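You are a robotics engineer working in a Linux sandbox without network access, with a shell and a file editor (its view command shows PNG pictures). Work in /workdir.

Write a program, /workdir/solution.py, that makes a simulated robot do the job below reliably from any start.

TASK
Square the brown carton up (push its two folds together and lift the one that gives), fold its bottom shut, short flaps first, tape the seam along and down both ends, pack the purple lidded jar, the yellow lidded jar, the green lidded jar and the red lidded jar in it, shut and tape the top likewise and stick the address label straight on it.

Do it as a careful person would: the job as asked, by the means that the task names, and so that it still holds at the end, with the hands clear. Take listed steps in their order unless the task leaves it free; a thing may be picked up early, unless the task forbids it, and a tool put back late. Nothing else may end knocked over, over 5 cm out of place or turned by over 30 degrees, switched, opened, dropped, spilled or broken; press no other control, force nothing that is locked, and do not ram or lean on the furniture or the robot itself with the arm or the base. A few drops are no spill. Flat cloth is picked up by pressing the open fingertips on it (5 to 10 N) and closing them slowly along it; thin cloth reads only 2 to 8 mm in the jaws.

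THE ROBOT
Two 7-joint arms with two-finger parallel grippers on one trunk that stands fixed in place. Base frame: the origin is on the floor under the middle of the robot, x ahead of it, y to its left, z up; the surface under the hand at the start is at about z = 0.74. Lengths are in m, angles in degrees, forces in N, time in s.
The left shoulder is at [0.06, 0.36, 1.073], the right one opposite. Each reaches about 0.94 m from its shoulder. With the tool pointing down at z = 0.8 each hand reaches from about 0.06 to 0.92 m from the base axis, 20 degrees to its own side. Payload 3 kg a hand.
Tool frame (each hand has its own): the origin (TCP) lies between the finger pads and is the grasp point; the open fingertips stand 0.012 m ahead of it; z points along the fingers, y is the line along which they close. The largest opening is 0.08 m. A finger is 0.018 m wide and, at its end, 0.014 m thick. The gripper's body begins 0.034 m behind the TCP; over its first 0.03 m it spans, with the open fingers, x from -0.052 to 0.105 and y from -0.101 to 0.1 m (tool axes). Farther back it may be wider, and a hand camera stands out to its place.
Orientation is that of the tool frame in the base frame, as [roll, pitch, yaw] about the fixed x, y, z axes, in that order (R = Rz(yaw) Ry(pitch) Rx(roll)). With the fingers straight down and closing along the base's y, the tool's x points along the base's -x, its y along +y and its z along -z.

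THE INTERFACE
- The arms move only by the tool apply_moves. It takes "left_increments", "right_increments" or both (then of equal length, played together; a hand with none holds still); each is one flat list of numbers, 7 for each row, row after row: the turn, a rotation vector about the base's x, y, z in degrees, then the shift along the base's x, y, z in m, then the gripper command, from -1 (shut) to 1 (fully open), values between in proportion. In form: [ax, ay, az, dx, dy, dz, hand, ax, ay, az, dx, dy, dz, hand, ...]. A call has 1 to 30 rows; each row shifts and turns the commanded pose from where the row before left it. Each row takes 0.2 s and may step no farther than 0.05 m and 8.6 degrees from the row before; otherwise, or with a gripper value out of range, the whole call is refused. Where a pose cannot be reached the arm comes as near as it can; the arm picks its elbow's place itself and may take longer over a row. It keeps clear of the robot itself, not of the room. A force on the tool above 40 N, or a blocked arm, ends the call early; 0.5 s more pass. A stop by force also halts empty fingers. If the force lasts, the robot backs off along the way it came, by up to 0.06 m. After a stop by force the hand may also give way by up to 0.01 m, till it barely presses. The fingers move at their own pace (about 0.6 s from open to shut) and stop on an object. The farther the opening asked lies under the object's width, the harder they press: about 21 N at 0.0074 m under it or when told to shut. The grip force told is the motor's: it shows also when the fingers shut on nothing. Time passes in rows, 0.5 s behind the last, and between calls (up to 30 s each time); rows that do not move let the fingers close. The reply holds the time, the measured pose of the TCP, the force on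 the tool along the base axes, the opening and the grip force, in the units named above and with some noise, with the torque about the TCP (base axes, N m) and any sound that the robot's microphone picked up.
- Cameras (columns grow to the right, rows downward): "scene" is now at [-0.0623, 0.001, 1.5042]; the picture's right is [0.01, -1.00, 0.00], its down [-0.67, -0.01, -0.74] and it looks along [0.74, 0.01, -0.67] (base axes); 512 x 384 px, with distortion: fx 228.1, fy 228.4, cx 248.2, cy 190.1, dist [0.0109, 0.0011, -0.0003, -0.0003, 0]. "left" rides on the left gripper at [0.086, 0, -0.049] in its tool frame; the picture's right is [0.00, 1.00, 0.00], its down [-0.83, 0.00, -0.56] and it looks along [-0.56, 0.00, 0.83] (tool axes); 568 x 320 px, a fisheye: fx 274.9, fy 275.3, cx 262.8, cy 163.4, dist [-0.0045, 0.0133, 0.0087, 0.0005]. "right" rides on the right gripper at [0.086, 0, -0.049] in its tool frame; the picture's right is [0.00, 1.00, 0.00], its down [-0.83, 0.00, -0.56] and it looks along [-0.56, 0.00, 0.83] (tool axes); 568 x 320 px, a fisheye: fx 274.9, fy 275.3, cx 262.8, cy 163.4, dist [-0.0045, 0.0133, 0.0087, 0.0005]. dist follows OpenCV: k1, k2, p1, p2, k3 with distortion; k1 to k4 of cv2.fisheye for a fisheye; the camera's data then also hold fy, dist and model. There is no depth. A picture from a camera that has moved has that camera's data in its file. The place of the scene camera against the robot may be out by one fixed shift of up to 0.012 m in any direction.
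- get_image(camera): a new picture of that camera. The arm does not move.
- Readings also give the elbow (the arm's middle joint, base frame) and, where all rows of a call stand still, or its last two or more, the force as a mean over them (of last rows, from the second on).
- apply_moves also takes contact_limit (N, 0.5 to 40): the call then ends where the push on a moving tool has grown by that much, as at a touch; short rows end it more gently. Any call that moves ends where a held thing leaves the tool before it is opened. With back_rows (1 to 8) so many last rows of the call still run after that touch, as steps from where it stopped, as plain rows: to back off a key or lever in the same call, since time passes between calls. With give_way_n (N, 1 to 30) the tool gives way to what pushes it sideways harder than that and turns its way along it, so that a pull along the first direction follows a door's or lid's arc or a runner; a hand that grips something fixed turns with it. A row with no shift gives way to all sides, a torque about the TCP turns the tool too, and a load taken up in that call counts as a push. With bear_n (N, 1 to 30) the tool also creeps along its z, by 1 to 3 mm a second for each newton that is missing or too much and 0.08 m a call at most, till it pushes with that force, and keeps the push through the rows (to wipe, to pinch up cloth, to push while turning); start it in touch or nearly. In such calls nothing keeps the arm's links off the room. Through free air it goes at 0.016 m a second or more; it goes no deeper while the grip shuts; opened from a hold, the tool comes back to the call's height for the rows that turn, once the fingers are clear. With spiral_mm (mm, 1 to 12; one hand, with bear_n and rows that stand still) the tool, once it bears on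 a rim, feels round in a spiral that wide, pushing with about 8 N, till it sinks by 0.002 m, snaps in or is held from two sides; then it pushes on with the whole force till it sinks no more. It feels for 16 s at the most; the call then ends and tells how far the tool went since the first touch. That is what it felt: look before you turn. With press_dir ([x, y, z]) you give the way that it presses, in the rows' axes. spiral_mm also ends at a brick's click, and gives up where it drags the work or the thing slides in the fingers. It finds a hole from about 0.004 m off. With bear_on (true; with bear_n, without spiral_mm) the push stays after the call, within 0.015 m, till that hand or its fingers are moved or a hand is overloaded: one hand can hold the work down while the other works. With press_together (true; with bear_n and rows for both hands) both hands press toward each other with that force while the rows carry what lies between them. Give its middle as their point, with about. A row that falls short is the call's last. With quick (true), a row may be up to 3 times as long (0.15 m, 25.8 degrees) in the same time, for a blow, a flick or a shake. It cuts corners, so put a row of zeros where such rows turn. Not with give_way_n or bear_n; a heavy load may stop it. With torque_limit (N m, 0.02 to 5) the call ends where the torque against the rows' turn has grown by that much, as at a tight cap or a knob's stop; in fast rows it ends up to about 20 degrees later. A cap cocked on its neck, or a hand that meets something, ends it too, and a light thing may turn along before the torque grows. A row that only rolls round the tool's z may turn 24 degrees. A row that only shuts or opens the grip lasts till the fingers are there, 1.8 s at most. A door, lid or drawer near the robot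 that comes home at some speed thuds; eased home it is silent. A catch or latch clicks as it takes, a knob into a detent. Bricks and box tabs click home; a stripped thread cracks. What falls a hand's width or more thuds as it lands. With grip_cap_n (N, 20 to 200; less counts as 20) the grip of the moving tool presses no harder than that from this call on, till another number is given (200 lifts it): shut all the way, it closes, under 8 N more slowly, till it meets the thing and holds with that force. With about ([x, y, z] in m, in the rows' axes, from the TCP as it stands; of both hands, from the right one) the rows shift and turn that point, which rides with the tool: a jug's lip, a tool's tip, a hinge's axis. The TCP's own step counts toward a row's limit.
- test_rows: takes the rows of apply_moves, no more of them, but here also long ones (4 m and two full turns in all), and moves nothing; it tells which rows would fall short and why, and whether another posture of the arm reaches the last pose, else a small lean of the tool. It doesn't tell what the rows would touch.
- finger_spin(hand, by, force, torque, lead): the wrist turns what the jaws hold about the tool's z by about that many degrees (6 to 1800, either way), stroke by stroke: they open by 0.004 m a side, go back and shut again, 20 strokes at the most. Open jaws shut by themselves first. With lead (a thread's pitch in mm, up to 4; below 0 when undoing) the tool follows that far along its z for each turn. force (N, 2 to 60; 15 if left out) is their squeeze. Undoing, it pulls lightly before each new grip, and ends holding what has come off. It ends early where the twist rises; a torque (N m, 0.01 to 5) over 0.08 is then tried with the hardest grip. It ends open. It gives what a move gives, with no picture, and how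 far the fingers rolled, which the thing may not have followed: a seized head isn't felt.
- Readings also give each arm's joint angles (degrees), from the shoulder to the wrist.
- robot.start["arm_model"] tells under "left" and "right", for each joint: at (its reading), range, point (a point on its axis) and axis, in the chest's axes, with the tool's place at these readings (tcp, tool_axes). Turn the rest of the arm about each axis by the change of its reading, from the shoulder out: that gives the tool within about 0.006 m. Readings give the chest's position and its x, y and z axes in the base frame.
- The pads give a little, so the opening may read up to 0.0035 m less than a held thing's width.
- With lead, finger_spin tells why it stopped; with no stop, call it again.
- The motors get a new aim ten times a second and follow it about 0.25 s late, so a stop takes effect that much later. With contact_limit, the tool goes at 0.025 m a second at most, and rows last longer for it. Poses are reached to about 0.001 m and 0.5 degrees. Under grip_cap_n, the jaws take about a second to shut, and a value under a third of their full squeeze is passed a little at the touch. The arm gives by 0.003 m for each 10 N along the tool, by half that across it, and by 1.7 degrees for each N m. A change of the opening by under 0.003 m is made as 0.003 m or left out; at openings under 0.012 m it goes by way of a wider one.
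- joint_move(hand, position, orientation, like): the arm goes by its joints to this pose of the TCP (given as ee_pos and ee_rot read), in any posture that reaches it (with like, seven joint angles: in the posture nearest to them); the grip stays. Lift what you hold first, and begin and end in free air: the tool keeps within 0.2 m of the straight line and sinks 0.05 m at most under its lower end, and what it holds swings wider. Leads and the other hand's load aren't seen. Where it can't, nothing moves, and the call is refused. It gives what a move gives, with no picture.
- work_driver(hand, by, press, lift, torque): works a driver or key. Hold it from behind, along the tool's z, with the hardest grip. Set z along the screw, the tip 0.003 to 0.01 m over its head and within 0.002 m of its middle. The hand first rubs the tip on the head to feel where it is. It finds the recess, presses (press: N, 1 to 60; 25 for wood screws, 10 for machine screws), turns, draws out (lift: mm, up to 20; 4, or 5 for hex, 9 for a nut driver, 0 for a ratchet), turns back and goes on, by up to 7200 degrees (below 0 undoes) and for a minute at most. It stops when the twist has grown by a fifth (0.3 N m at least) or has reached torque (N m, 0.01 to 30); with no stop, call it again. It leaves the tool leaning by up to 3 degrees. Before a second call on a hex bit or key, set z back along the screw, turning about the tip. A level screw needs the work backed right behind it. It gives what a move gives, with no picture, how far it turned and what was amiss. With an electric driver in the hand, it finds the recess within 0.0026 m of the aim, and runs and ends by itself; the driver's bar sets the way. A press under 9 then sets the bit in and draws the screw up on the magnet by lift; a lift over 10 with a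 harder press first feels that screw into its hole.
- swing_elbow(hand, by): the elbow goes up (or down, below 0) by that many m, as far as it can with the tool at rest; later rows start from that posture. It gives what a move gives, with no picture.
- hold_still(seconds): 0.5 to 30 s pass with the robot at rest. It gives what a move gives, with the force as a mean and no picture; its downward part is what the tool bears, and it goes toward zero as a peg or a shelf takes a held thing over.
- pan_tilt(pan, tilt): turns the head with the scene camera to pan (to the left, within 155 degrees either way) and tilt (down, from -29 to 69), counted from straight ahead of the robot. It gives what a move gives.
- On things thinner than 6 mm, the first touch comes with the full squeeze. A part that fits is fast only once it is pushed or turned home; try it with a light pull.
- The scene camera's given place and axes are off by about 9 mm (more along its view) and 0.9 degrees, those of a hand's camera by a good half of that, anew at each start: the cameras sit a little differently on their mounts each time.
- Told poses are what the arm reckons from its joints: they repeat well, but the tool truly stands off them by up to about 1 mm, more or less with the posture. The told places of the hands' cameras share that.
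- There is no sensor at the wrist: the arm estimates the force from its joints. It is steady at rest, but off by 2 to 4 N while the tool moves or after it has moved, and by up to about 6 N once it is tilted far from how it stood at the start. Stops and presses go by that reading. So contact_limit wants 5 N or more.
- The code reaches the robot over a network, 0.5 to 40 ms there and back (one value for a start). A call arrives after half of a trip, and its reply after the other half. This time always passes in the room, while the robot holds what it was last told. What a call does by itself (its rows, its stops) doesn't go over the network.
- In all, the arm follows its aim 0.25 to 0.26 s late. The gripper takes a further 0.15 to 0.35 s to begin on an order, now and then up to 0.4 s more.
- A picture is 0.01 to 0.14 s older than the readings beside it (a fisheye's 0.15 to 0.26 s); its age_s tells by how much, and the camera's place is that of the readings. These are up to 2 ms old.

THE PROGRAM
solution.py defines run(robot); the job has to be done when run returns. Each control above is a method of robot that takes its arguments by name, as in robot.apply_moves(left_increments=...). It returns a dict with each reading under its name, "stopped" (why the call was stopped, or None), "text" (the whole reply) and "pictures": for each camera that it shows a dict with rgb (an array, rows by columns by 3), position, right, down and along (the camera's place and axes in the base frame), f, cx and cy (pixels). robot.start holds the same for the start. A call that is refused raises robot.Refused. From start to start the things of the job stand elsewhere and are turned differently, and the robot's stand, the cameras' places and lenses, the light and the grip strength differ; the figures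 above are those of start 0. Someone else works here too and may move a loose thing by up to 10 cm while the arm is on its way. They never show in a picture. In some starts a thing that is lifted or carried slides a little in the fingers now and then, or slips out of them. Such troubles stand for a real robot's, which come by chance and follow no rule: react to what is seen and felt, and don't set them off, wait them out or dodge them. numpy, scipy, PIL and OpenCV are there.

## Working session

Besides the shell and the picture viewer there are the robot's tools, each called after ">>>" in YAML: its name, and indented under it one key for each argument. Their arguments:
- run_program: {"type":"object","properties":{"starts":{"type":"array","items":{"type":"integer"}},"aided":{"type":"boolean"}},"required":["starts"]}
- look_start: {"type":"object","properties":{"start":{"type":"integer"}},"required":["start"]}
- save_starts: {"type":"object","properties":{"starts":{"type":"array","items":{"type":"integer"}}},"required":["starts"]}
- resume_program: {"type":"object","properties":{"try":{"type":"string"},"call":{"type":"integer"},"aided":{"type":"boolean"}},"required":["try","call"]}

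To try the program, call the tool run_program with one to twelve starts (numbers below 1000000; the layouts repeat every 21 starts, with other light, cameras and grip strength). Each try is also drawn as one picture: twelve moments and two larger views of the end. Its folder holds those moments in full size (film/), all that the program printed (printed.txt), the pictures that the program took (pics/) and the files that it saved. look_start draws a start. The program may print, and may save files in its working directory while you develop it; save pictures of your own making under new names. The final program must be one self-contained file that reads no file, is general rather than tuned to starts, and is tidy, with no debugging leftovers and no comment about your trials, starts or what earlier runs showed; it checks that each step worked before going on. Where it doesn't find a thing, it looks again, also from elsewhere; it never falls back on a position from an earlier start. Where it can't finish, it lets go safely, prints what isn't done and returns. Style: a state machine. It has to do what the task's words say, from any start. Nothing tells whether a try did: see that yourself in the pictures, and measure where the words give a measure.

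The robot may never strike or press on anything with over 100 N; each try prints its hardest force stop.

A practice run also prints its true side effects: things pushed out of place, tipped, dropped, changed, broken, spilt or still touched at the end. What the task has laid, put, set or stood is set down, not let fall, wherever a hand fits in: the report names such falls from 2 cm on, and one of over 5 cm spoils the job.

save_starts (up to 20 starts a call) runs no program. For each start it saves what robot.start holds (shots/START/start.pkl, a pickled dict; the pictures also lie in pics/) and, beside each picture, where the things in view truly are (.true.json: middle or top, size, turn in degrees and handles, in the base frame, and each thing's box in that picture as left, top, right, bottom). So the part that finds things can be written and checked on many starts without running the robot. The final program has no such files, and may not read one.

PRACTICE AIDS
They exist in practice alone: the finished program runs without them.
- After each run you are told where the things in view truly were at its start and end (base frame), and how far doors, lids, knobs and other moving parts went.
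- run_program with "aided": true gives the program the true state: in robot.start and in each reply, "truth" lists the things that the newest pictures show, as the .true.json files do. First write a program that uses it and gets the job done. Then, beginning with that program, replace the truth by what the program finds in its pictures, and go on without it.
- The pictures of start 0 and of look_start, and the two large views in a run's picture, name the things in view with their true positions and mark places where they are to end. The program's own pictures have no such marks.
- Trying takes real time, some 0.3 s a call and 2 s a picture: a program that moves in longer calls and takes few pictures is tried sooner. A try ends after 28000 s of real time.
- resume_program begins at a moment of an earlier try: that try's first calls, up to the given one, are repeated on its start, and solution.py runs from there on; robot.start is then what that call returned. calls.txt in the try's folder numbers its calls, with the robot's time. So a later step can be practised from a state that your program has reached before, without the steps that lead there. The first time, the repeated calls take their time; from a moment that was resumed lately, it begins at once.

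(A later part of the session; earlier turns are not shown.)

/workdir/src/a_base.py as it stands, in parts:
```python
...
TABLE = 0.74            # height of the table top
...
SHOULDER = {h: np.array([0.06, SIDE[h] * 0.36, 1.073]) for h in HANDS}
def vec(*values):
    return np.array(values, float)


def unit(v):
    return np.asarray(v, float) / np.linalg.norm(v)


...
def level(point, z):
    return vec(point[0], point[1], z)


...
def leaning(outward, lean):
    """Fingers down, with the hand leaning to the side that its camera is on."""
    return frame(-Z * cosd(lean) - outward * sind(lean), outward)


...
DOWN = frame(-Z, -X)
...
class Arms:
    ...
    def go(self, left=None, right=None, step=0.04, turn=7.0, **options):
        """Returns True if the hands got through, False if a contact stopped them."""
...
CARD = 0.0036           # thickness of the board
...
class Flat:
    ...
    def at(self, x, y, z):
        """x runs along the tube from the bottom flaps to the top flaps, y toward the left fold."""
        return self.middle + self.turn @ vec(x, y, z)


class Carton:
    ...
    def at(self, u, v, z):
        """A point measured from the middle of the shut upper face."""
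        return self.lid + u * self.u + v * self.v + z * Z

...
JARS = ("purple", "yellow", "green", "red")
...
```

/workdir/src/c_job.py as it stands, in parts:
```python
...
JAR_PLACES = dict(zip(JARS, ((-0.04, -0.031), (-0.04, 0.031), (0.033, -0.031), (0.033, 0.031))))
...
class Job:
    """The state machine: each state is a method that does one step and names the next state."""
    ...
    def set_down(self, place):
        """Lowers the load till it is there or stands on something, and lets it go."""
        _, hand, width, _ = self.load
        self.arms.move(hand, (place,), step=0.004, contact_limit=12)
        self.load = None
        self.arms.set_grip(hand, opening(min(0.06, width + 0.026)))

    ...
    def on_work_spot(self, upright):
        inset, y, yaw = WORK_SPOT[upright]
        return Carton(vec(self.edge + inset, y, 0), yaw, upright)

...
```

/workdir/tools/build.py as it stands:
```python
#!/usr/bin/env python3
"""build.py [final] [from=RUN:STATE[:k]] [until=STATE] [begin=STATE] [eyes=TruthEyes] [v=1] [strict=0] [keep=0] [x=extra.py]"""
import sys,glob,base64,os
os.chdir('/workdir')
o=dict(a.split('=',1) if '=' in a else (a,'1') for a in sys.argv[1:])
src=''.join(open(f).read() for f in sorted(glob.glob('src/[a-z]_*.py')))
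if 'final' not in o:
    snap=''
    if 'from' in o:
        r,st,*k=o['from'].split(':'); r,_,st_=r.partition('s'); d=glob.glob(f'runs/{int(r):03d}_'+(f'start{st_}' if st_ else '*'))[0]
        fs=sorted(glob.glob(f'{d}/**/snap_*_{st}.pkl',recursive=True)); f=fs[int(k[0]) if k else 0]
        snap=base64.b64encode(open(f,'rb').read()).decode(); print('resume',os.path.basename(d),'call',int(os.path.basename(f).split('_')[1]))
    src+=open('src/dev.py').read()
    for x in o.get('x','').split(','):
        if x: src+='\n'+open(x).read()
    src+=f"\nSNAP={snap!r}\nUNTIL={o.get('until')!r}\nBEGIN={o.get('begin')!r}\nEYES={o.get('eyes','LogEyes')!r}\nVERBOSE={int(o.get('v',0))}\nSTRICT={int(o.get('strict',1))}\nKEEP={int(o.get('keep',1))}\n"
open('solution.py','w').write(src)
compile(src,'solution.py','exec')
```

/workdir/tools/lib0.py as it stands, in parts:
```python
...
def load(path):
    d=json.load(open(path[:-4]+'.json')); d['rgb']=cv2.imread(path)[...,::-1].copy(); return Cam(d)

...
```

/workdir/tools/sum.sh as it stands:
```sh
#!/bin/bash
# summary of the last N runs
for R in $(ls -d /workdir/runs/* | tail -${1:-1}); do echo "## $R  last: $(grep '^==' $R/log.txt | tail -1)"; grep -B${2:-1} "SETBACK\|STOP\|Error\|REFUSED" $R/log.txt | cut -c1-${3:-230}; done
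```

```bash
cd /workdir; cp -r src tmp/src_072; tools/sum.sh 10; for r in runs/072_*; do echo $r $(grep -c "== seize_gun" $r/log.txt) $(grep "TAPED\|LABEL" $r/log.txt | sed 's/score//; s/   //' | cut -c1-70 | tr '\n' ' '); done | cut -c1-420; grep -h "NEAR" runs/072_*/log.txt | sed 's/^[0-9]* t[0-9]* \([a-z_<>]*:[0-9]*\).*NEAR/\1/' | sed 's/ [0-9]*\]/]/g' | sort | uniq -c | sort -rn | head -30
```

```text
## /workdir/runs/072_start42  last: == stand_clear (after call 507)
333 t643 put_jar:1577 |L [684,-47,825] F[-0.7,2.8,-3.4] g49.7 q[42,54,-12,74,12,54,109]
334 t645 set_down:957 |L [686,-48,812] F[-0.5,-0.1,-2.0] g49.7 q[42,55,-12,74,12,52,109] STOP stopped in row 4 (left hand): the force on the tool changed by as much as was asked; the commanded pose now lies on the row's line, as f
## /workdir/runs/072_start43  last: == stand_clear (after call 506)
## /workdir/runs/072_start44  last: == stand_clear (after call 507)
334 t640 put_jar:1577 |L [683,-47,826] F[0.8,1.2,0.2] g49.7 q[42,53,-13,75,13,54,110]
335 t642 set_down:957 |L [683,-47,817] F[0.8,0.4,3.0] g49.7 q[43,54,-13,75,13,52,111] STOP stopped in row 4 (left hand): the force on the tool changed by as much as was asked; the commanded pose now lies on the row's line, as far 
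## /workdir/runs/072_start45  last: == stand_clear (after call 514)
## /workdir/runs/072_start46  last: == stand_clear (after call 506)
## /workdir/runs/072_start47  last: == stand_clear (after call 508)
## /workdir/runs/072_start48  last: == stand_clear (after call 515)
## /workdir/runs/072_start49  last: == stand_clear (after call 509)
## /workdir/runs/072_start50  last: == stand_clear (after call 508)
292 t560 put_jar:1577 |L [613,-42,826] F[-0.4,-1.3,-2.2] g49.5 q[46,42,-12,94,12,44,113]
293 t561 set_down:957 |L [613,-43,815] F[-0.1,-0.5,-1.2] g49.5 q[46,44,-12,94,12,44,113] STOP stopped in row 4 (left hand): the force on the tool changed by as much as was asked; the commanded pose now lies on the row's line, as f
## /workdir/runs/072_start51  last: == stand_clear (after call 522)
267 t507 put_jar:1577 |L [605,-107,826] F[2.5,0.3,-1.1] g50.3
268 t508 set_down:957 |L [606,-107,812] F[2.9,-0.3,1.1] g50.3 T[0.09,0.54,0.06] STOP stopped in row 4 (left hand): the force on the tool changed by as much as was asked; the commanded pose now lies on the row's line, as far along 
--
471 t901 fetch_label:1597 |L [680,118,983] F[1.3,0.0,-0.5] g79.9 |R [603,-333,1000] F[-0.1,-1.3,-2.0] g29.9
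472 joint_move ['fetch_label:1598'] REFUSED it found no way there; nothing moved
SETBACK fetch_label it found no way there; nothing moved
runs/072_start42 2 TAPED 1.0 [0.53] TAPED 1.0 [0.96] TAPED 1.0 [0.73] TAPED 1.0 [0.56] TAPED 1.0 [1.01] TAPED 1.0 [0.72] LABEL [827,-281] yaw 4.8 [[0.74]] ERR [0.8,0.0,-0.2] LABEL [826,-280] yaw 5.2 [[0.8]] ERR [0.1,0.5,0.2] LABEL [637,-105] yaw -8.5 [[0.73]] ERR [1.0,-0.4,0.5]
runs/072_start43 2 TAPED 1.0 [0.6] TAPED 1.0 [1.02] TAPED 1.0 [0.7] TAPED 1.0 [0.56] TAPED 1.0 [1.03] TAPED 1.0 [0.75] LABEL [849,-301] yaw 6.9 [[0.6]] ERR [-0.1,-0.6,-0.1] LABEL [848,-300] yaw 7.2 [[0.7]] ERR [-0.8,0.1,0.2] LABEL [647,-106] yaw -6.4 [[0.77]] ERR [0.6,-0.2,-0.4]
runs/072_start44 2 TAPED 1.0 [0.61] TAPED 1.0 [0.97] TAPED 1.0 [0.73] TAPED 1.0 [0.61] TAPED 1.0 [1.03] TAPED 1.0 [0.8] LABEL [850,-284] yaw 2.7 [[0.69]] ERR [-0.8,0.4,-0.3] LABEL [852,-284] yaw 2.9 [[0.74]] ERR [0.8,0.4,-0.1] LABEL [632,-106] yaw -7.9 [[0.74]] ERR [-0.7,0.8,0.1]
runs/072_start45 2 TAPED 1.0 [0.62] TAPED 1.0 [1.06] TAPED 1.0 [0.69] TAPED 1.0 [0.59] TAPED 1.0 [1.03] TAPED 1.0 [0.74] LABEL [847,-295] yaw -2.9 [[0.79]] ERR [-1.1,-0.1,0.1] LABEL [848,-295] yaw -2.5 [[0.78]] ERR [-0.4,-0.2,0.5] LABEL [640,-109] yaw -7.8 [[0.85]] ERR [0.4,-1.1,0.2]
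runs/072_start46 2 TAPED 1.0 [0.63] TAPED 1.0 [0.88] TAPED 1.0 [0.72] TAPED 1.0 [0.6] TAPED 1.0 [0.96] TAPED 1.0 [0.79] LABEL [828,-273] yaw 2.6 [[0.8]] ERR [0.1,-0.3,0.6] LABEL [828,-272] yaw 2.5 [[0.79]] ERR [-0.1,0.7,0.5] LABEL [636,-106] yaw -8.9 [[0.82]] ERR [0.0,0.7,0.1]
runs/072_start47 2 TAPED 1.0 [0.62] TAPED 1.0 [0.86] TAPED 1.0 [0.67] TAPED 1.0 [0.6] TAPED 1.0 [0.93] TAPED 1.0 [0.71] LABEL [833,-286] yaw 7.5 [[0.61]] ERR [-0.7,-1.3,-0.5] LABEL [832,-285] yaw 7.8 [[0.77]] ERR [-2.0,-0.4,-0.2] LABEL [643,-108] yaw -6.5 [[0.84]] ERR [0.1,0.6,-0.5]
runs/072_start48 2 TAPED 1.0 [0.59] TAPED 1.0 [0.92] TAPED 1.0 [0.69] TAPED 1.0 [0.57] TAPED 1.0 [0.93] TAPED 1.0 [0.73] LABEL [825,-291] yaw 6.8 [[0.74]] ERR [-0.1,-0.5,-0.2] LABEL [824,-290] yaw 6.9 [[0.79]] ERR [-0.5,0.0,-0.1] LABEL [632,-105] yaw -8.2 [[0.82]] ERR [-1.1,0.4,-0.2]
runs/072_start49 2 TAPED 1.0 [0.61] TAPED 1.0 [0.92] TAPED 1.0 [0.74] TAPED 1.0 [0.59] TAPED 1.0 [1.05] TAPED 1.0 [0.76] LABEL [828,-276] yaw 0.1 [[0.77]] ERR [-1.6,1.4,0.1] LABEL [829,-276] yaw 0.5 [[0.87]] ERR [-0.8,0.6,0.5] LABEL [630,-103] yaw -7.9 [[0.73]] ERR [-0.8,0.9,0.1]
runs/072_start50 2 TAPED 1.0 [0.57] TAPED 1.0 [0.92] TAPED 1.0 [0.68] TAPED 1.0 [0.57] TAPED 1.0 [0.92] TAPED 1.0 [0.72] LABEL [835,-274] yaw -8.6 [[0.81]] ERR [-1.3,1.0,0.4] LABEL [836,-274] yaw -8.6 [[0.77]] ERR [0.4,1.2,0.4] LABEL [638,-105] yaw -6.9 [[0.82]] ERR [0.2,1.3,0.1]
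runs/072_start51 2 TAPED 1.0 [0.63] TAPED 1.0 [0.91] TAPED 1.0 [0.66] TAPED 1.0 [0.61] TAPED 1.0 [0.99] TAPED 1.0 [0.69] LABEL [819,-290] yaw -8.6 [[0.76]] ERR [0.5,-1.1,0.4] LABEL [818,-290] yaw -8.6 [[0.77]] ERR [0.1,-1.0,0.4] LABEL [818,-291] yaw -8.6 [[0.8]] ERR [-0.5,-1.6,0.4] LABEL [640,-109] yaw -9.4 [[0.81]] ERR [-0.1,-1.2,0.6]
     42 fold_one:1226 [hands l.box-box]
     37 fold_one:1226 [hands r.box-box]
     25 press_down:1253 [hands l.box-body]
     20 tape_seam:1381 [hands l.box-body]
     19 fold_long:1235 [hands r.box-box]
     16 through:1515 [table l.stalk]
     14 through:1515 [table r.stalk]
     11 press_flaps:1149 [hands r.box-box]
     10 square_up:1087 [table l.body]
     10 square_up:1084 [table l.body]
     10 lay_label:1628 [hands r.body-box]
     10 lay_label:1627 [hands r.body-box]
     10 lay_label:1624 [hands l.box-body]
      8 press_flaps:1149 [hands l.box-box]
      4 through:1515 [purple l.wrist]
```

View /workdir/runs/072_start42/film.png

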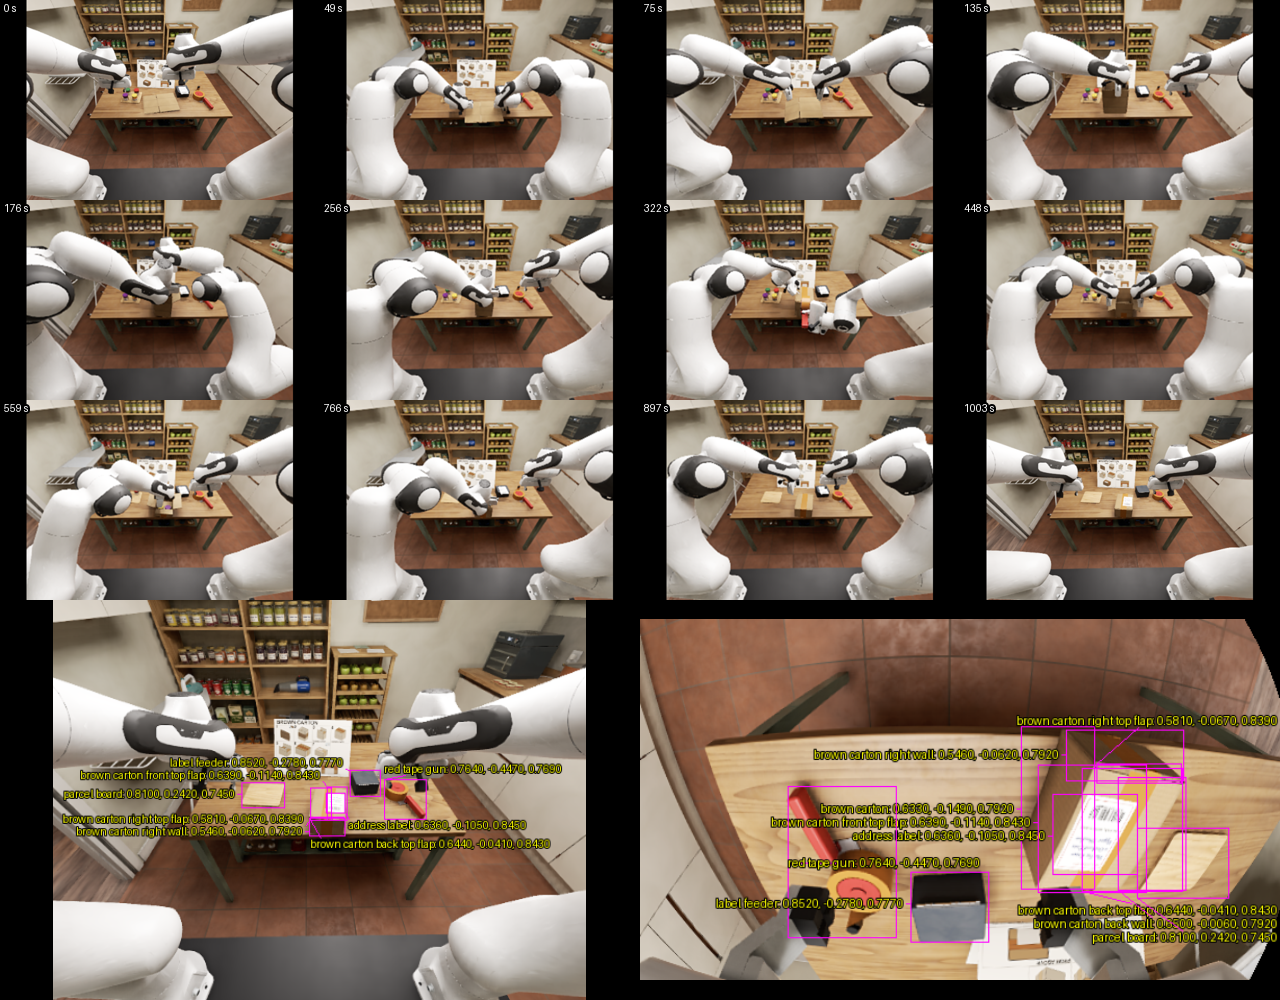

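```bash
cd /workdir; for r in runs/0[4-7]*; do [ -f $r/log.txt ] || continue; j=$(grep -c "== take_jar" $r/log.txt); s=$(grep -c "STOP.*\(left the\|no longer\|slipped\|held\)" $r/log.txt); [ $j -gt 0 -o $s -gt 0 ] && echo -n "$(basename $r):j$j,s$s  "; done; echo; grep -h "STOP" runs/0[4-7]*/log.txt | grep -v "changed by as much" | sed 's/^[0-9]* t[0-9]* \([a-z_<>]*\):[0-9]*.*STOP/\1/' | cut -c1-130 | sed 's/row [0-9]*/row N/' | sort | uniq -c | sort -rn | head -30; grep -l "STOP.*left hand.*\(left the\|held\)" runs/*/log.txt
```

```text
047_start0:j2,s0  048_start0:j1,s0  049_start0:j3,s0  058_start1:j0,s1  058_start2:j4,s0  058_start3:j1,s1  059_start5:j4,s0  060_start10:j4,s0  060_start11:j5,s1  060_start12:j4,s0  060_start13:j4,s0  060_start6:j4,s0  060_start7:j4,s0  060_start8:j5,s1  060_start9:j5,s1  063_start14:j0,s1  063_start15:j5,s1  063_start30:j4,s0  065_start14:j0,s1  067_start1:j0,s1  067_start11:j0,s1  067_start14:j0,s2  067_start15:j0,s1  067_start18:j0,s1  067_start9:j0,s1  069_start0:j0,s2  069_start1:j0,s1  069_start11:j0,s1  069_start14:j0,s1  069_start15:j0,s3  069_start18:j0,s1  069_start5:j0,s1  071_start0:j0,s2  072_start42:j4,s0  072_start43:j4,s0  072_start44:j4,s0  072_start45:j4,s0  072_start46:j4,s0  072_start47:j4,s0  072_start48:j4,s0  072_start49:j4,s0  072_start50:j4,s0  072_start51:j4,s0  
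      8 return_gun stopped in row N (right hand): the held thing left the tool; the commanded pose is now the measured one
      4 tape_far_end stopped in row N (right hand): the held thing left the tool; the commanded pose is now the measured one
      4 take_jar stopped in row N (left hand): the held thing left the tool; the commanded pose is now the measured one
      4 take_gun stopped in row N (right hand): the held thing left the tool; the commanded pose is now the measured one
      4 roll stopped in row N (right hand): the held thing left the tool; the commanded pose is now the measured one
      2 bring_gun stopped in row N (right hand): the held thing left the tool; the commanded pose is now the measured one
      1 take_gun stopped in row N (left hand): the force on the tool passed its limit at 43 N (the readings are from after the stop); the 
      1 square_up stopped in row N (right hand): the force on the tool passed its limit at 40 N (the readings are from after the stop); th
      1 return_gun stopped in row N (right hand): the force on the tool passed its limit at 45 N (the readings are from after the stop); 
      1 over_flaps stopped in row N (left hand): the force on the tool passed its limit at 56 N (the readings are from after the stop); th
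      1 grasp stopped in row N (left hand): the held thing left the tool; the commanded pose is now the measured one
runs/058_start3/log.txt
runs/060_start11/log.txt
runs/060_start8/log.txt
runs/060_start9/log.txt
runs/063_start15/log.txt
```

```bash
cd /workdir; for r in 058_start3 060_start11 060_start8 060_start9 063_start15; do echo "## $r"; grep -B3 -A3 "STOP.*left hand.*held" runs/$r/log.txt | cut -c1-260; done; ls runs/060_start8 | grep -v "pkl" ; cat runs/060_start8/printed.txt | head
```

```text
## 058_start3
   SEEN purple lidded jar [0.748, 0.287, 0.782] -85.0 0
255 t432 take_jar:702 |L [747,287,815] F[0.8,-1.1,-0.9] g67.9
256 t433 take_jar:703 |L [747,287,815] F[0.7,-1.2,-1.0] g49.7
257 t434 take_jar:704 |L [747,287,844] F[0.7,-0.7,0.6] g39.5 STOP stopped in row 3 (left hand): the held thing left the tool; the commanded pose is now the measured one
SETBACK take_jar stopped in row 3 (left hand): the held thing left the tool; the commanded pose is now the measured one
Traceback (most recent call last):
  File "solution.py", line 1067, in run
## 060_start11
266 t504 take_jar:1290 |L [757,197,840] F[0.1,1.0,0.0] g67.8
267 t506 take_jar:1291 |L [757,196,815] F[0.7,0.6,-0.1] g67.8
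268 t508 take_jar:1293 |L [757,196,815] F[0.3,-0.3,-0.4] g49.8
269 t509 take_jar:1297 |L [757,196,845] F[0.6,1.4,-0.8] g33.6 STOP stopped in row 3 (left hand): the held thing left the tool; the commanded pose is now the measured one
SETBACK take_jar stopped in row 3 (left hand): the held thing left the tool; the commanded pose is now the measured one
   TRUTH carton[638,-153,792]y173t90 purple[598,-105,779]y170t0 yellow[757,197,782]y-81t0 green[846,282,782]y-87t0 red[843,192,782]y-104t0 label[822,-276,815]y-92t0
== recover (after call 272)
## 060_start8
313 t593 take_jar:1290 |L [851,221,843] F[-0.3,-1.5,0.6] g67.6
314 t595 take_jar:1291 |L [850,220,817] F[0.1,-0.9,2.3] g67.6
315 t597 take_jar:1293 |L [850,221,818] F[-0.6,-0.8,2.0] g50.2
316 t598 take_jar:1297 |L [851,221,847] F[1.8,-2.4,1.4] g28.1 STOP stopped in row 3 (left hand): the held thing left the tool; the commanded pose is now the measured one
SETBACK take_jar stopped in row 3 (left hand): the held thing left the tool; the commanded pose is now the measured one
   TRUTH carton[640,-151,792]y173t90 purple[603,-105,779]y172t0 yellow[611,-43,779]y16t0 green[676,-113,779]y-176t0 red[849,222,782]y-100t0 label[836,-275,815]y-99t0 gun[762,-446,769]y14t0
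== recover (after call 319)
## 060_start9
280 t522 take_jar:1290 |L [763,223,840] F[1.0,-2.2,0.8] g68.0
281 t523 take_jar:1291 |L [763,223,816] F[1.2,-1.2,0.7] g68.0
282 t525 take_jar:1293 |L [763,223,816] F[0.5,-4.0,2.6] g50.2
283 t526 take_jar:1297 |L [763,223,845] F[0.7,-1.5,0.0] g39.9 STOP stopped in row 3 (left hand): the held thing left the tool; the commanded pose is now the measured one
SETBACK take_jar stopped in row 3 (left hand): the held thing left the tool; the commanded pose is now the measured one
   TRUTH carton[643,-150,792]y172t90 purple[605,-103,779]y171t0 yellow[765,224,782]y-76t0 green[846,315,782]y-83t0 red[849,225,782]y-100t0 label[818,-289,815]y-99t0
== recover (after call 286)
## 063_start15
315 t604 take_jar:1366 |L [856,209,839] F[1.5,1.1,4.2] g68.0
316 t605 take_jar:1367 |L [857,209,814] F[1.3,-0.2,3.4] g68.0
317 t607 grasp:850 |L [857,210,814] F[1.2,0.8,3.5] g49.7
318 t608 grasp:854 |L [857,210,844] F[1.5,1.5,3.1] g31.5 STOP stopped in row 3 (left hand): the held thing left the tool; the commanded pose is now the measured one
SETBACK take_jar stopped in row 3 (left hand): the held thing left the tool; the commanded pose is now the measured one
   TRUTH carton[642,-151,792]y173t90 purple[605,-104,779]y-178t0 yellow[611,-42,779]y27t0 green[677,-115,779]y-167t0 red[855,209,782]y-92t0 label[852,-296,815]y-89t0
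== recover (after call 321)
calls.txt
film
film.png
log.txt
pics
printed.txt
solution.py
Setback in take_jar: stopped in row 3 (left hand): the held thing left the tool; the commanded pose is now the measured one
```

```bash
cd /workdir; cat > exp/s4.py <<'EOF'
# jar stress: repeat the real take/carry path, then put the jar back
def size_up(self):
    self.carton = self.on_work_spot(True)
    self.arms.go(right=(vec(0.55, -0.33, 1.0), DOWN))
    self.turn_no, self.lost = 0, set()
    return 'take_stock'
Job.size_up = size_up

def take_stock(self):
    self.visits.clear()
    P = self.arms.robot
    for c in JARS:
        t = P.things.get(c + ' lidded jar')
        if t and (t['tilt'] > 20 or t['centre'][1] < 0.05): self.lost.add(c)
    left = [c for c in JARS if c not in self.lost]
    if not left or self.arms.reading['time'] > 950:
        raise Halt
    self.turn_no += 1
    c = left[self.turn_no % len(left)]
    self.packed = [k for k in JARS if k != c]
    return 'take_jar'
Job.take_stock = take_stock

def put_jar(self):
    arms, carton = self.arms, self.carton
    u, v = JAR_PLACES[self.load.name]
    tool = leaning(-np.sign(v) * carton.v, 0)
    place = level(carton.at(u, v, 0), TABLE + 2 * CARD) - tool @ self.jar_foot
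    arms.go(right=(vec(0.55, -0.33, 1.0), DOWN))
    arms.go(left=(level(place, 0.96), tool), step=0.025)
    arms.go(left=(place + 0.016 * Z,), step=0.005, contact_limit=12)
    hold, tool = self.load.origin
    arms.go(left=[(level(place, 0.96),), (level(hold + 0.03 * unit(SHOULDER["left"] - hold), 0.96), tool), (hold + 0.03 * Z,)])
    self.set_down(hold)
    arms.go(left=(hold + 0.06 * Z,), step=0.02)
    return 'take_stock'
Job.put_jar = put_jar
EOF
python3 tools/build.py strict=0 keep=0 x=exp/s4.py
```

```text
(no output)
```

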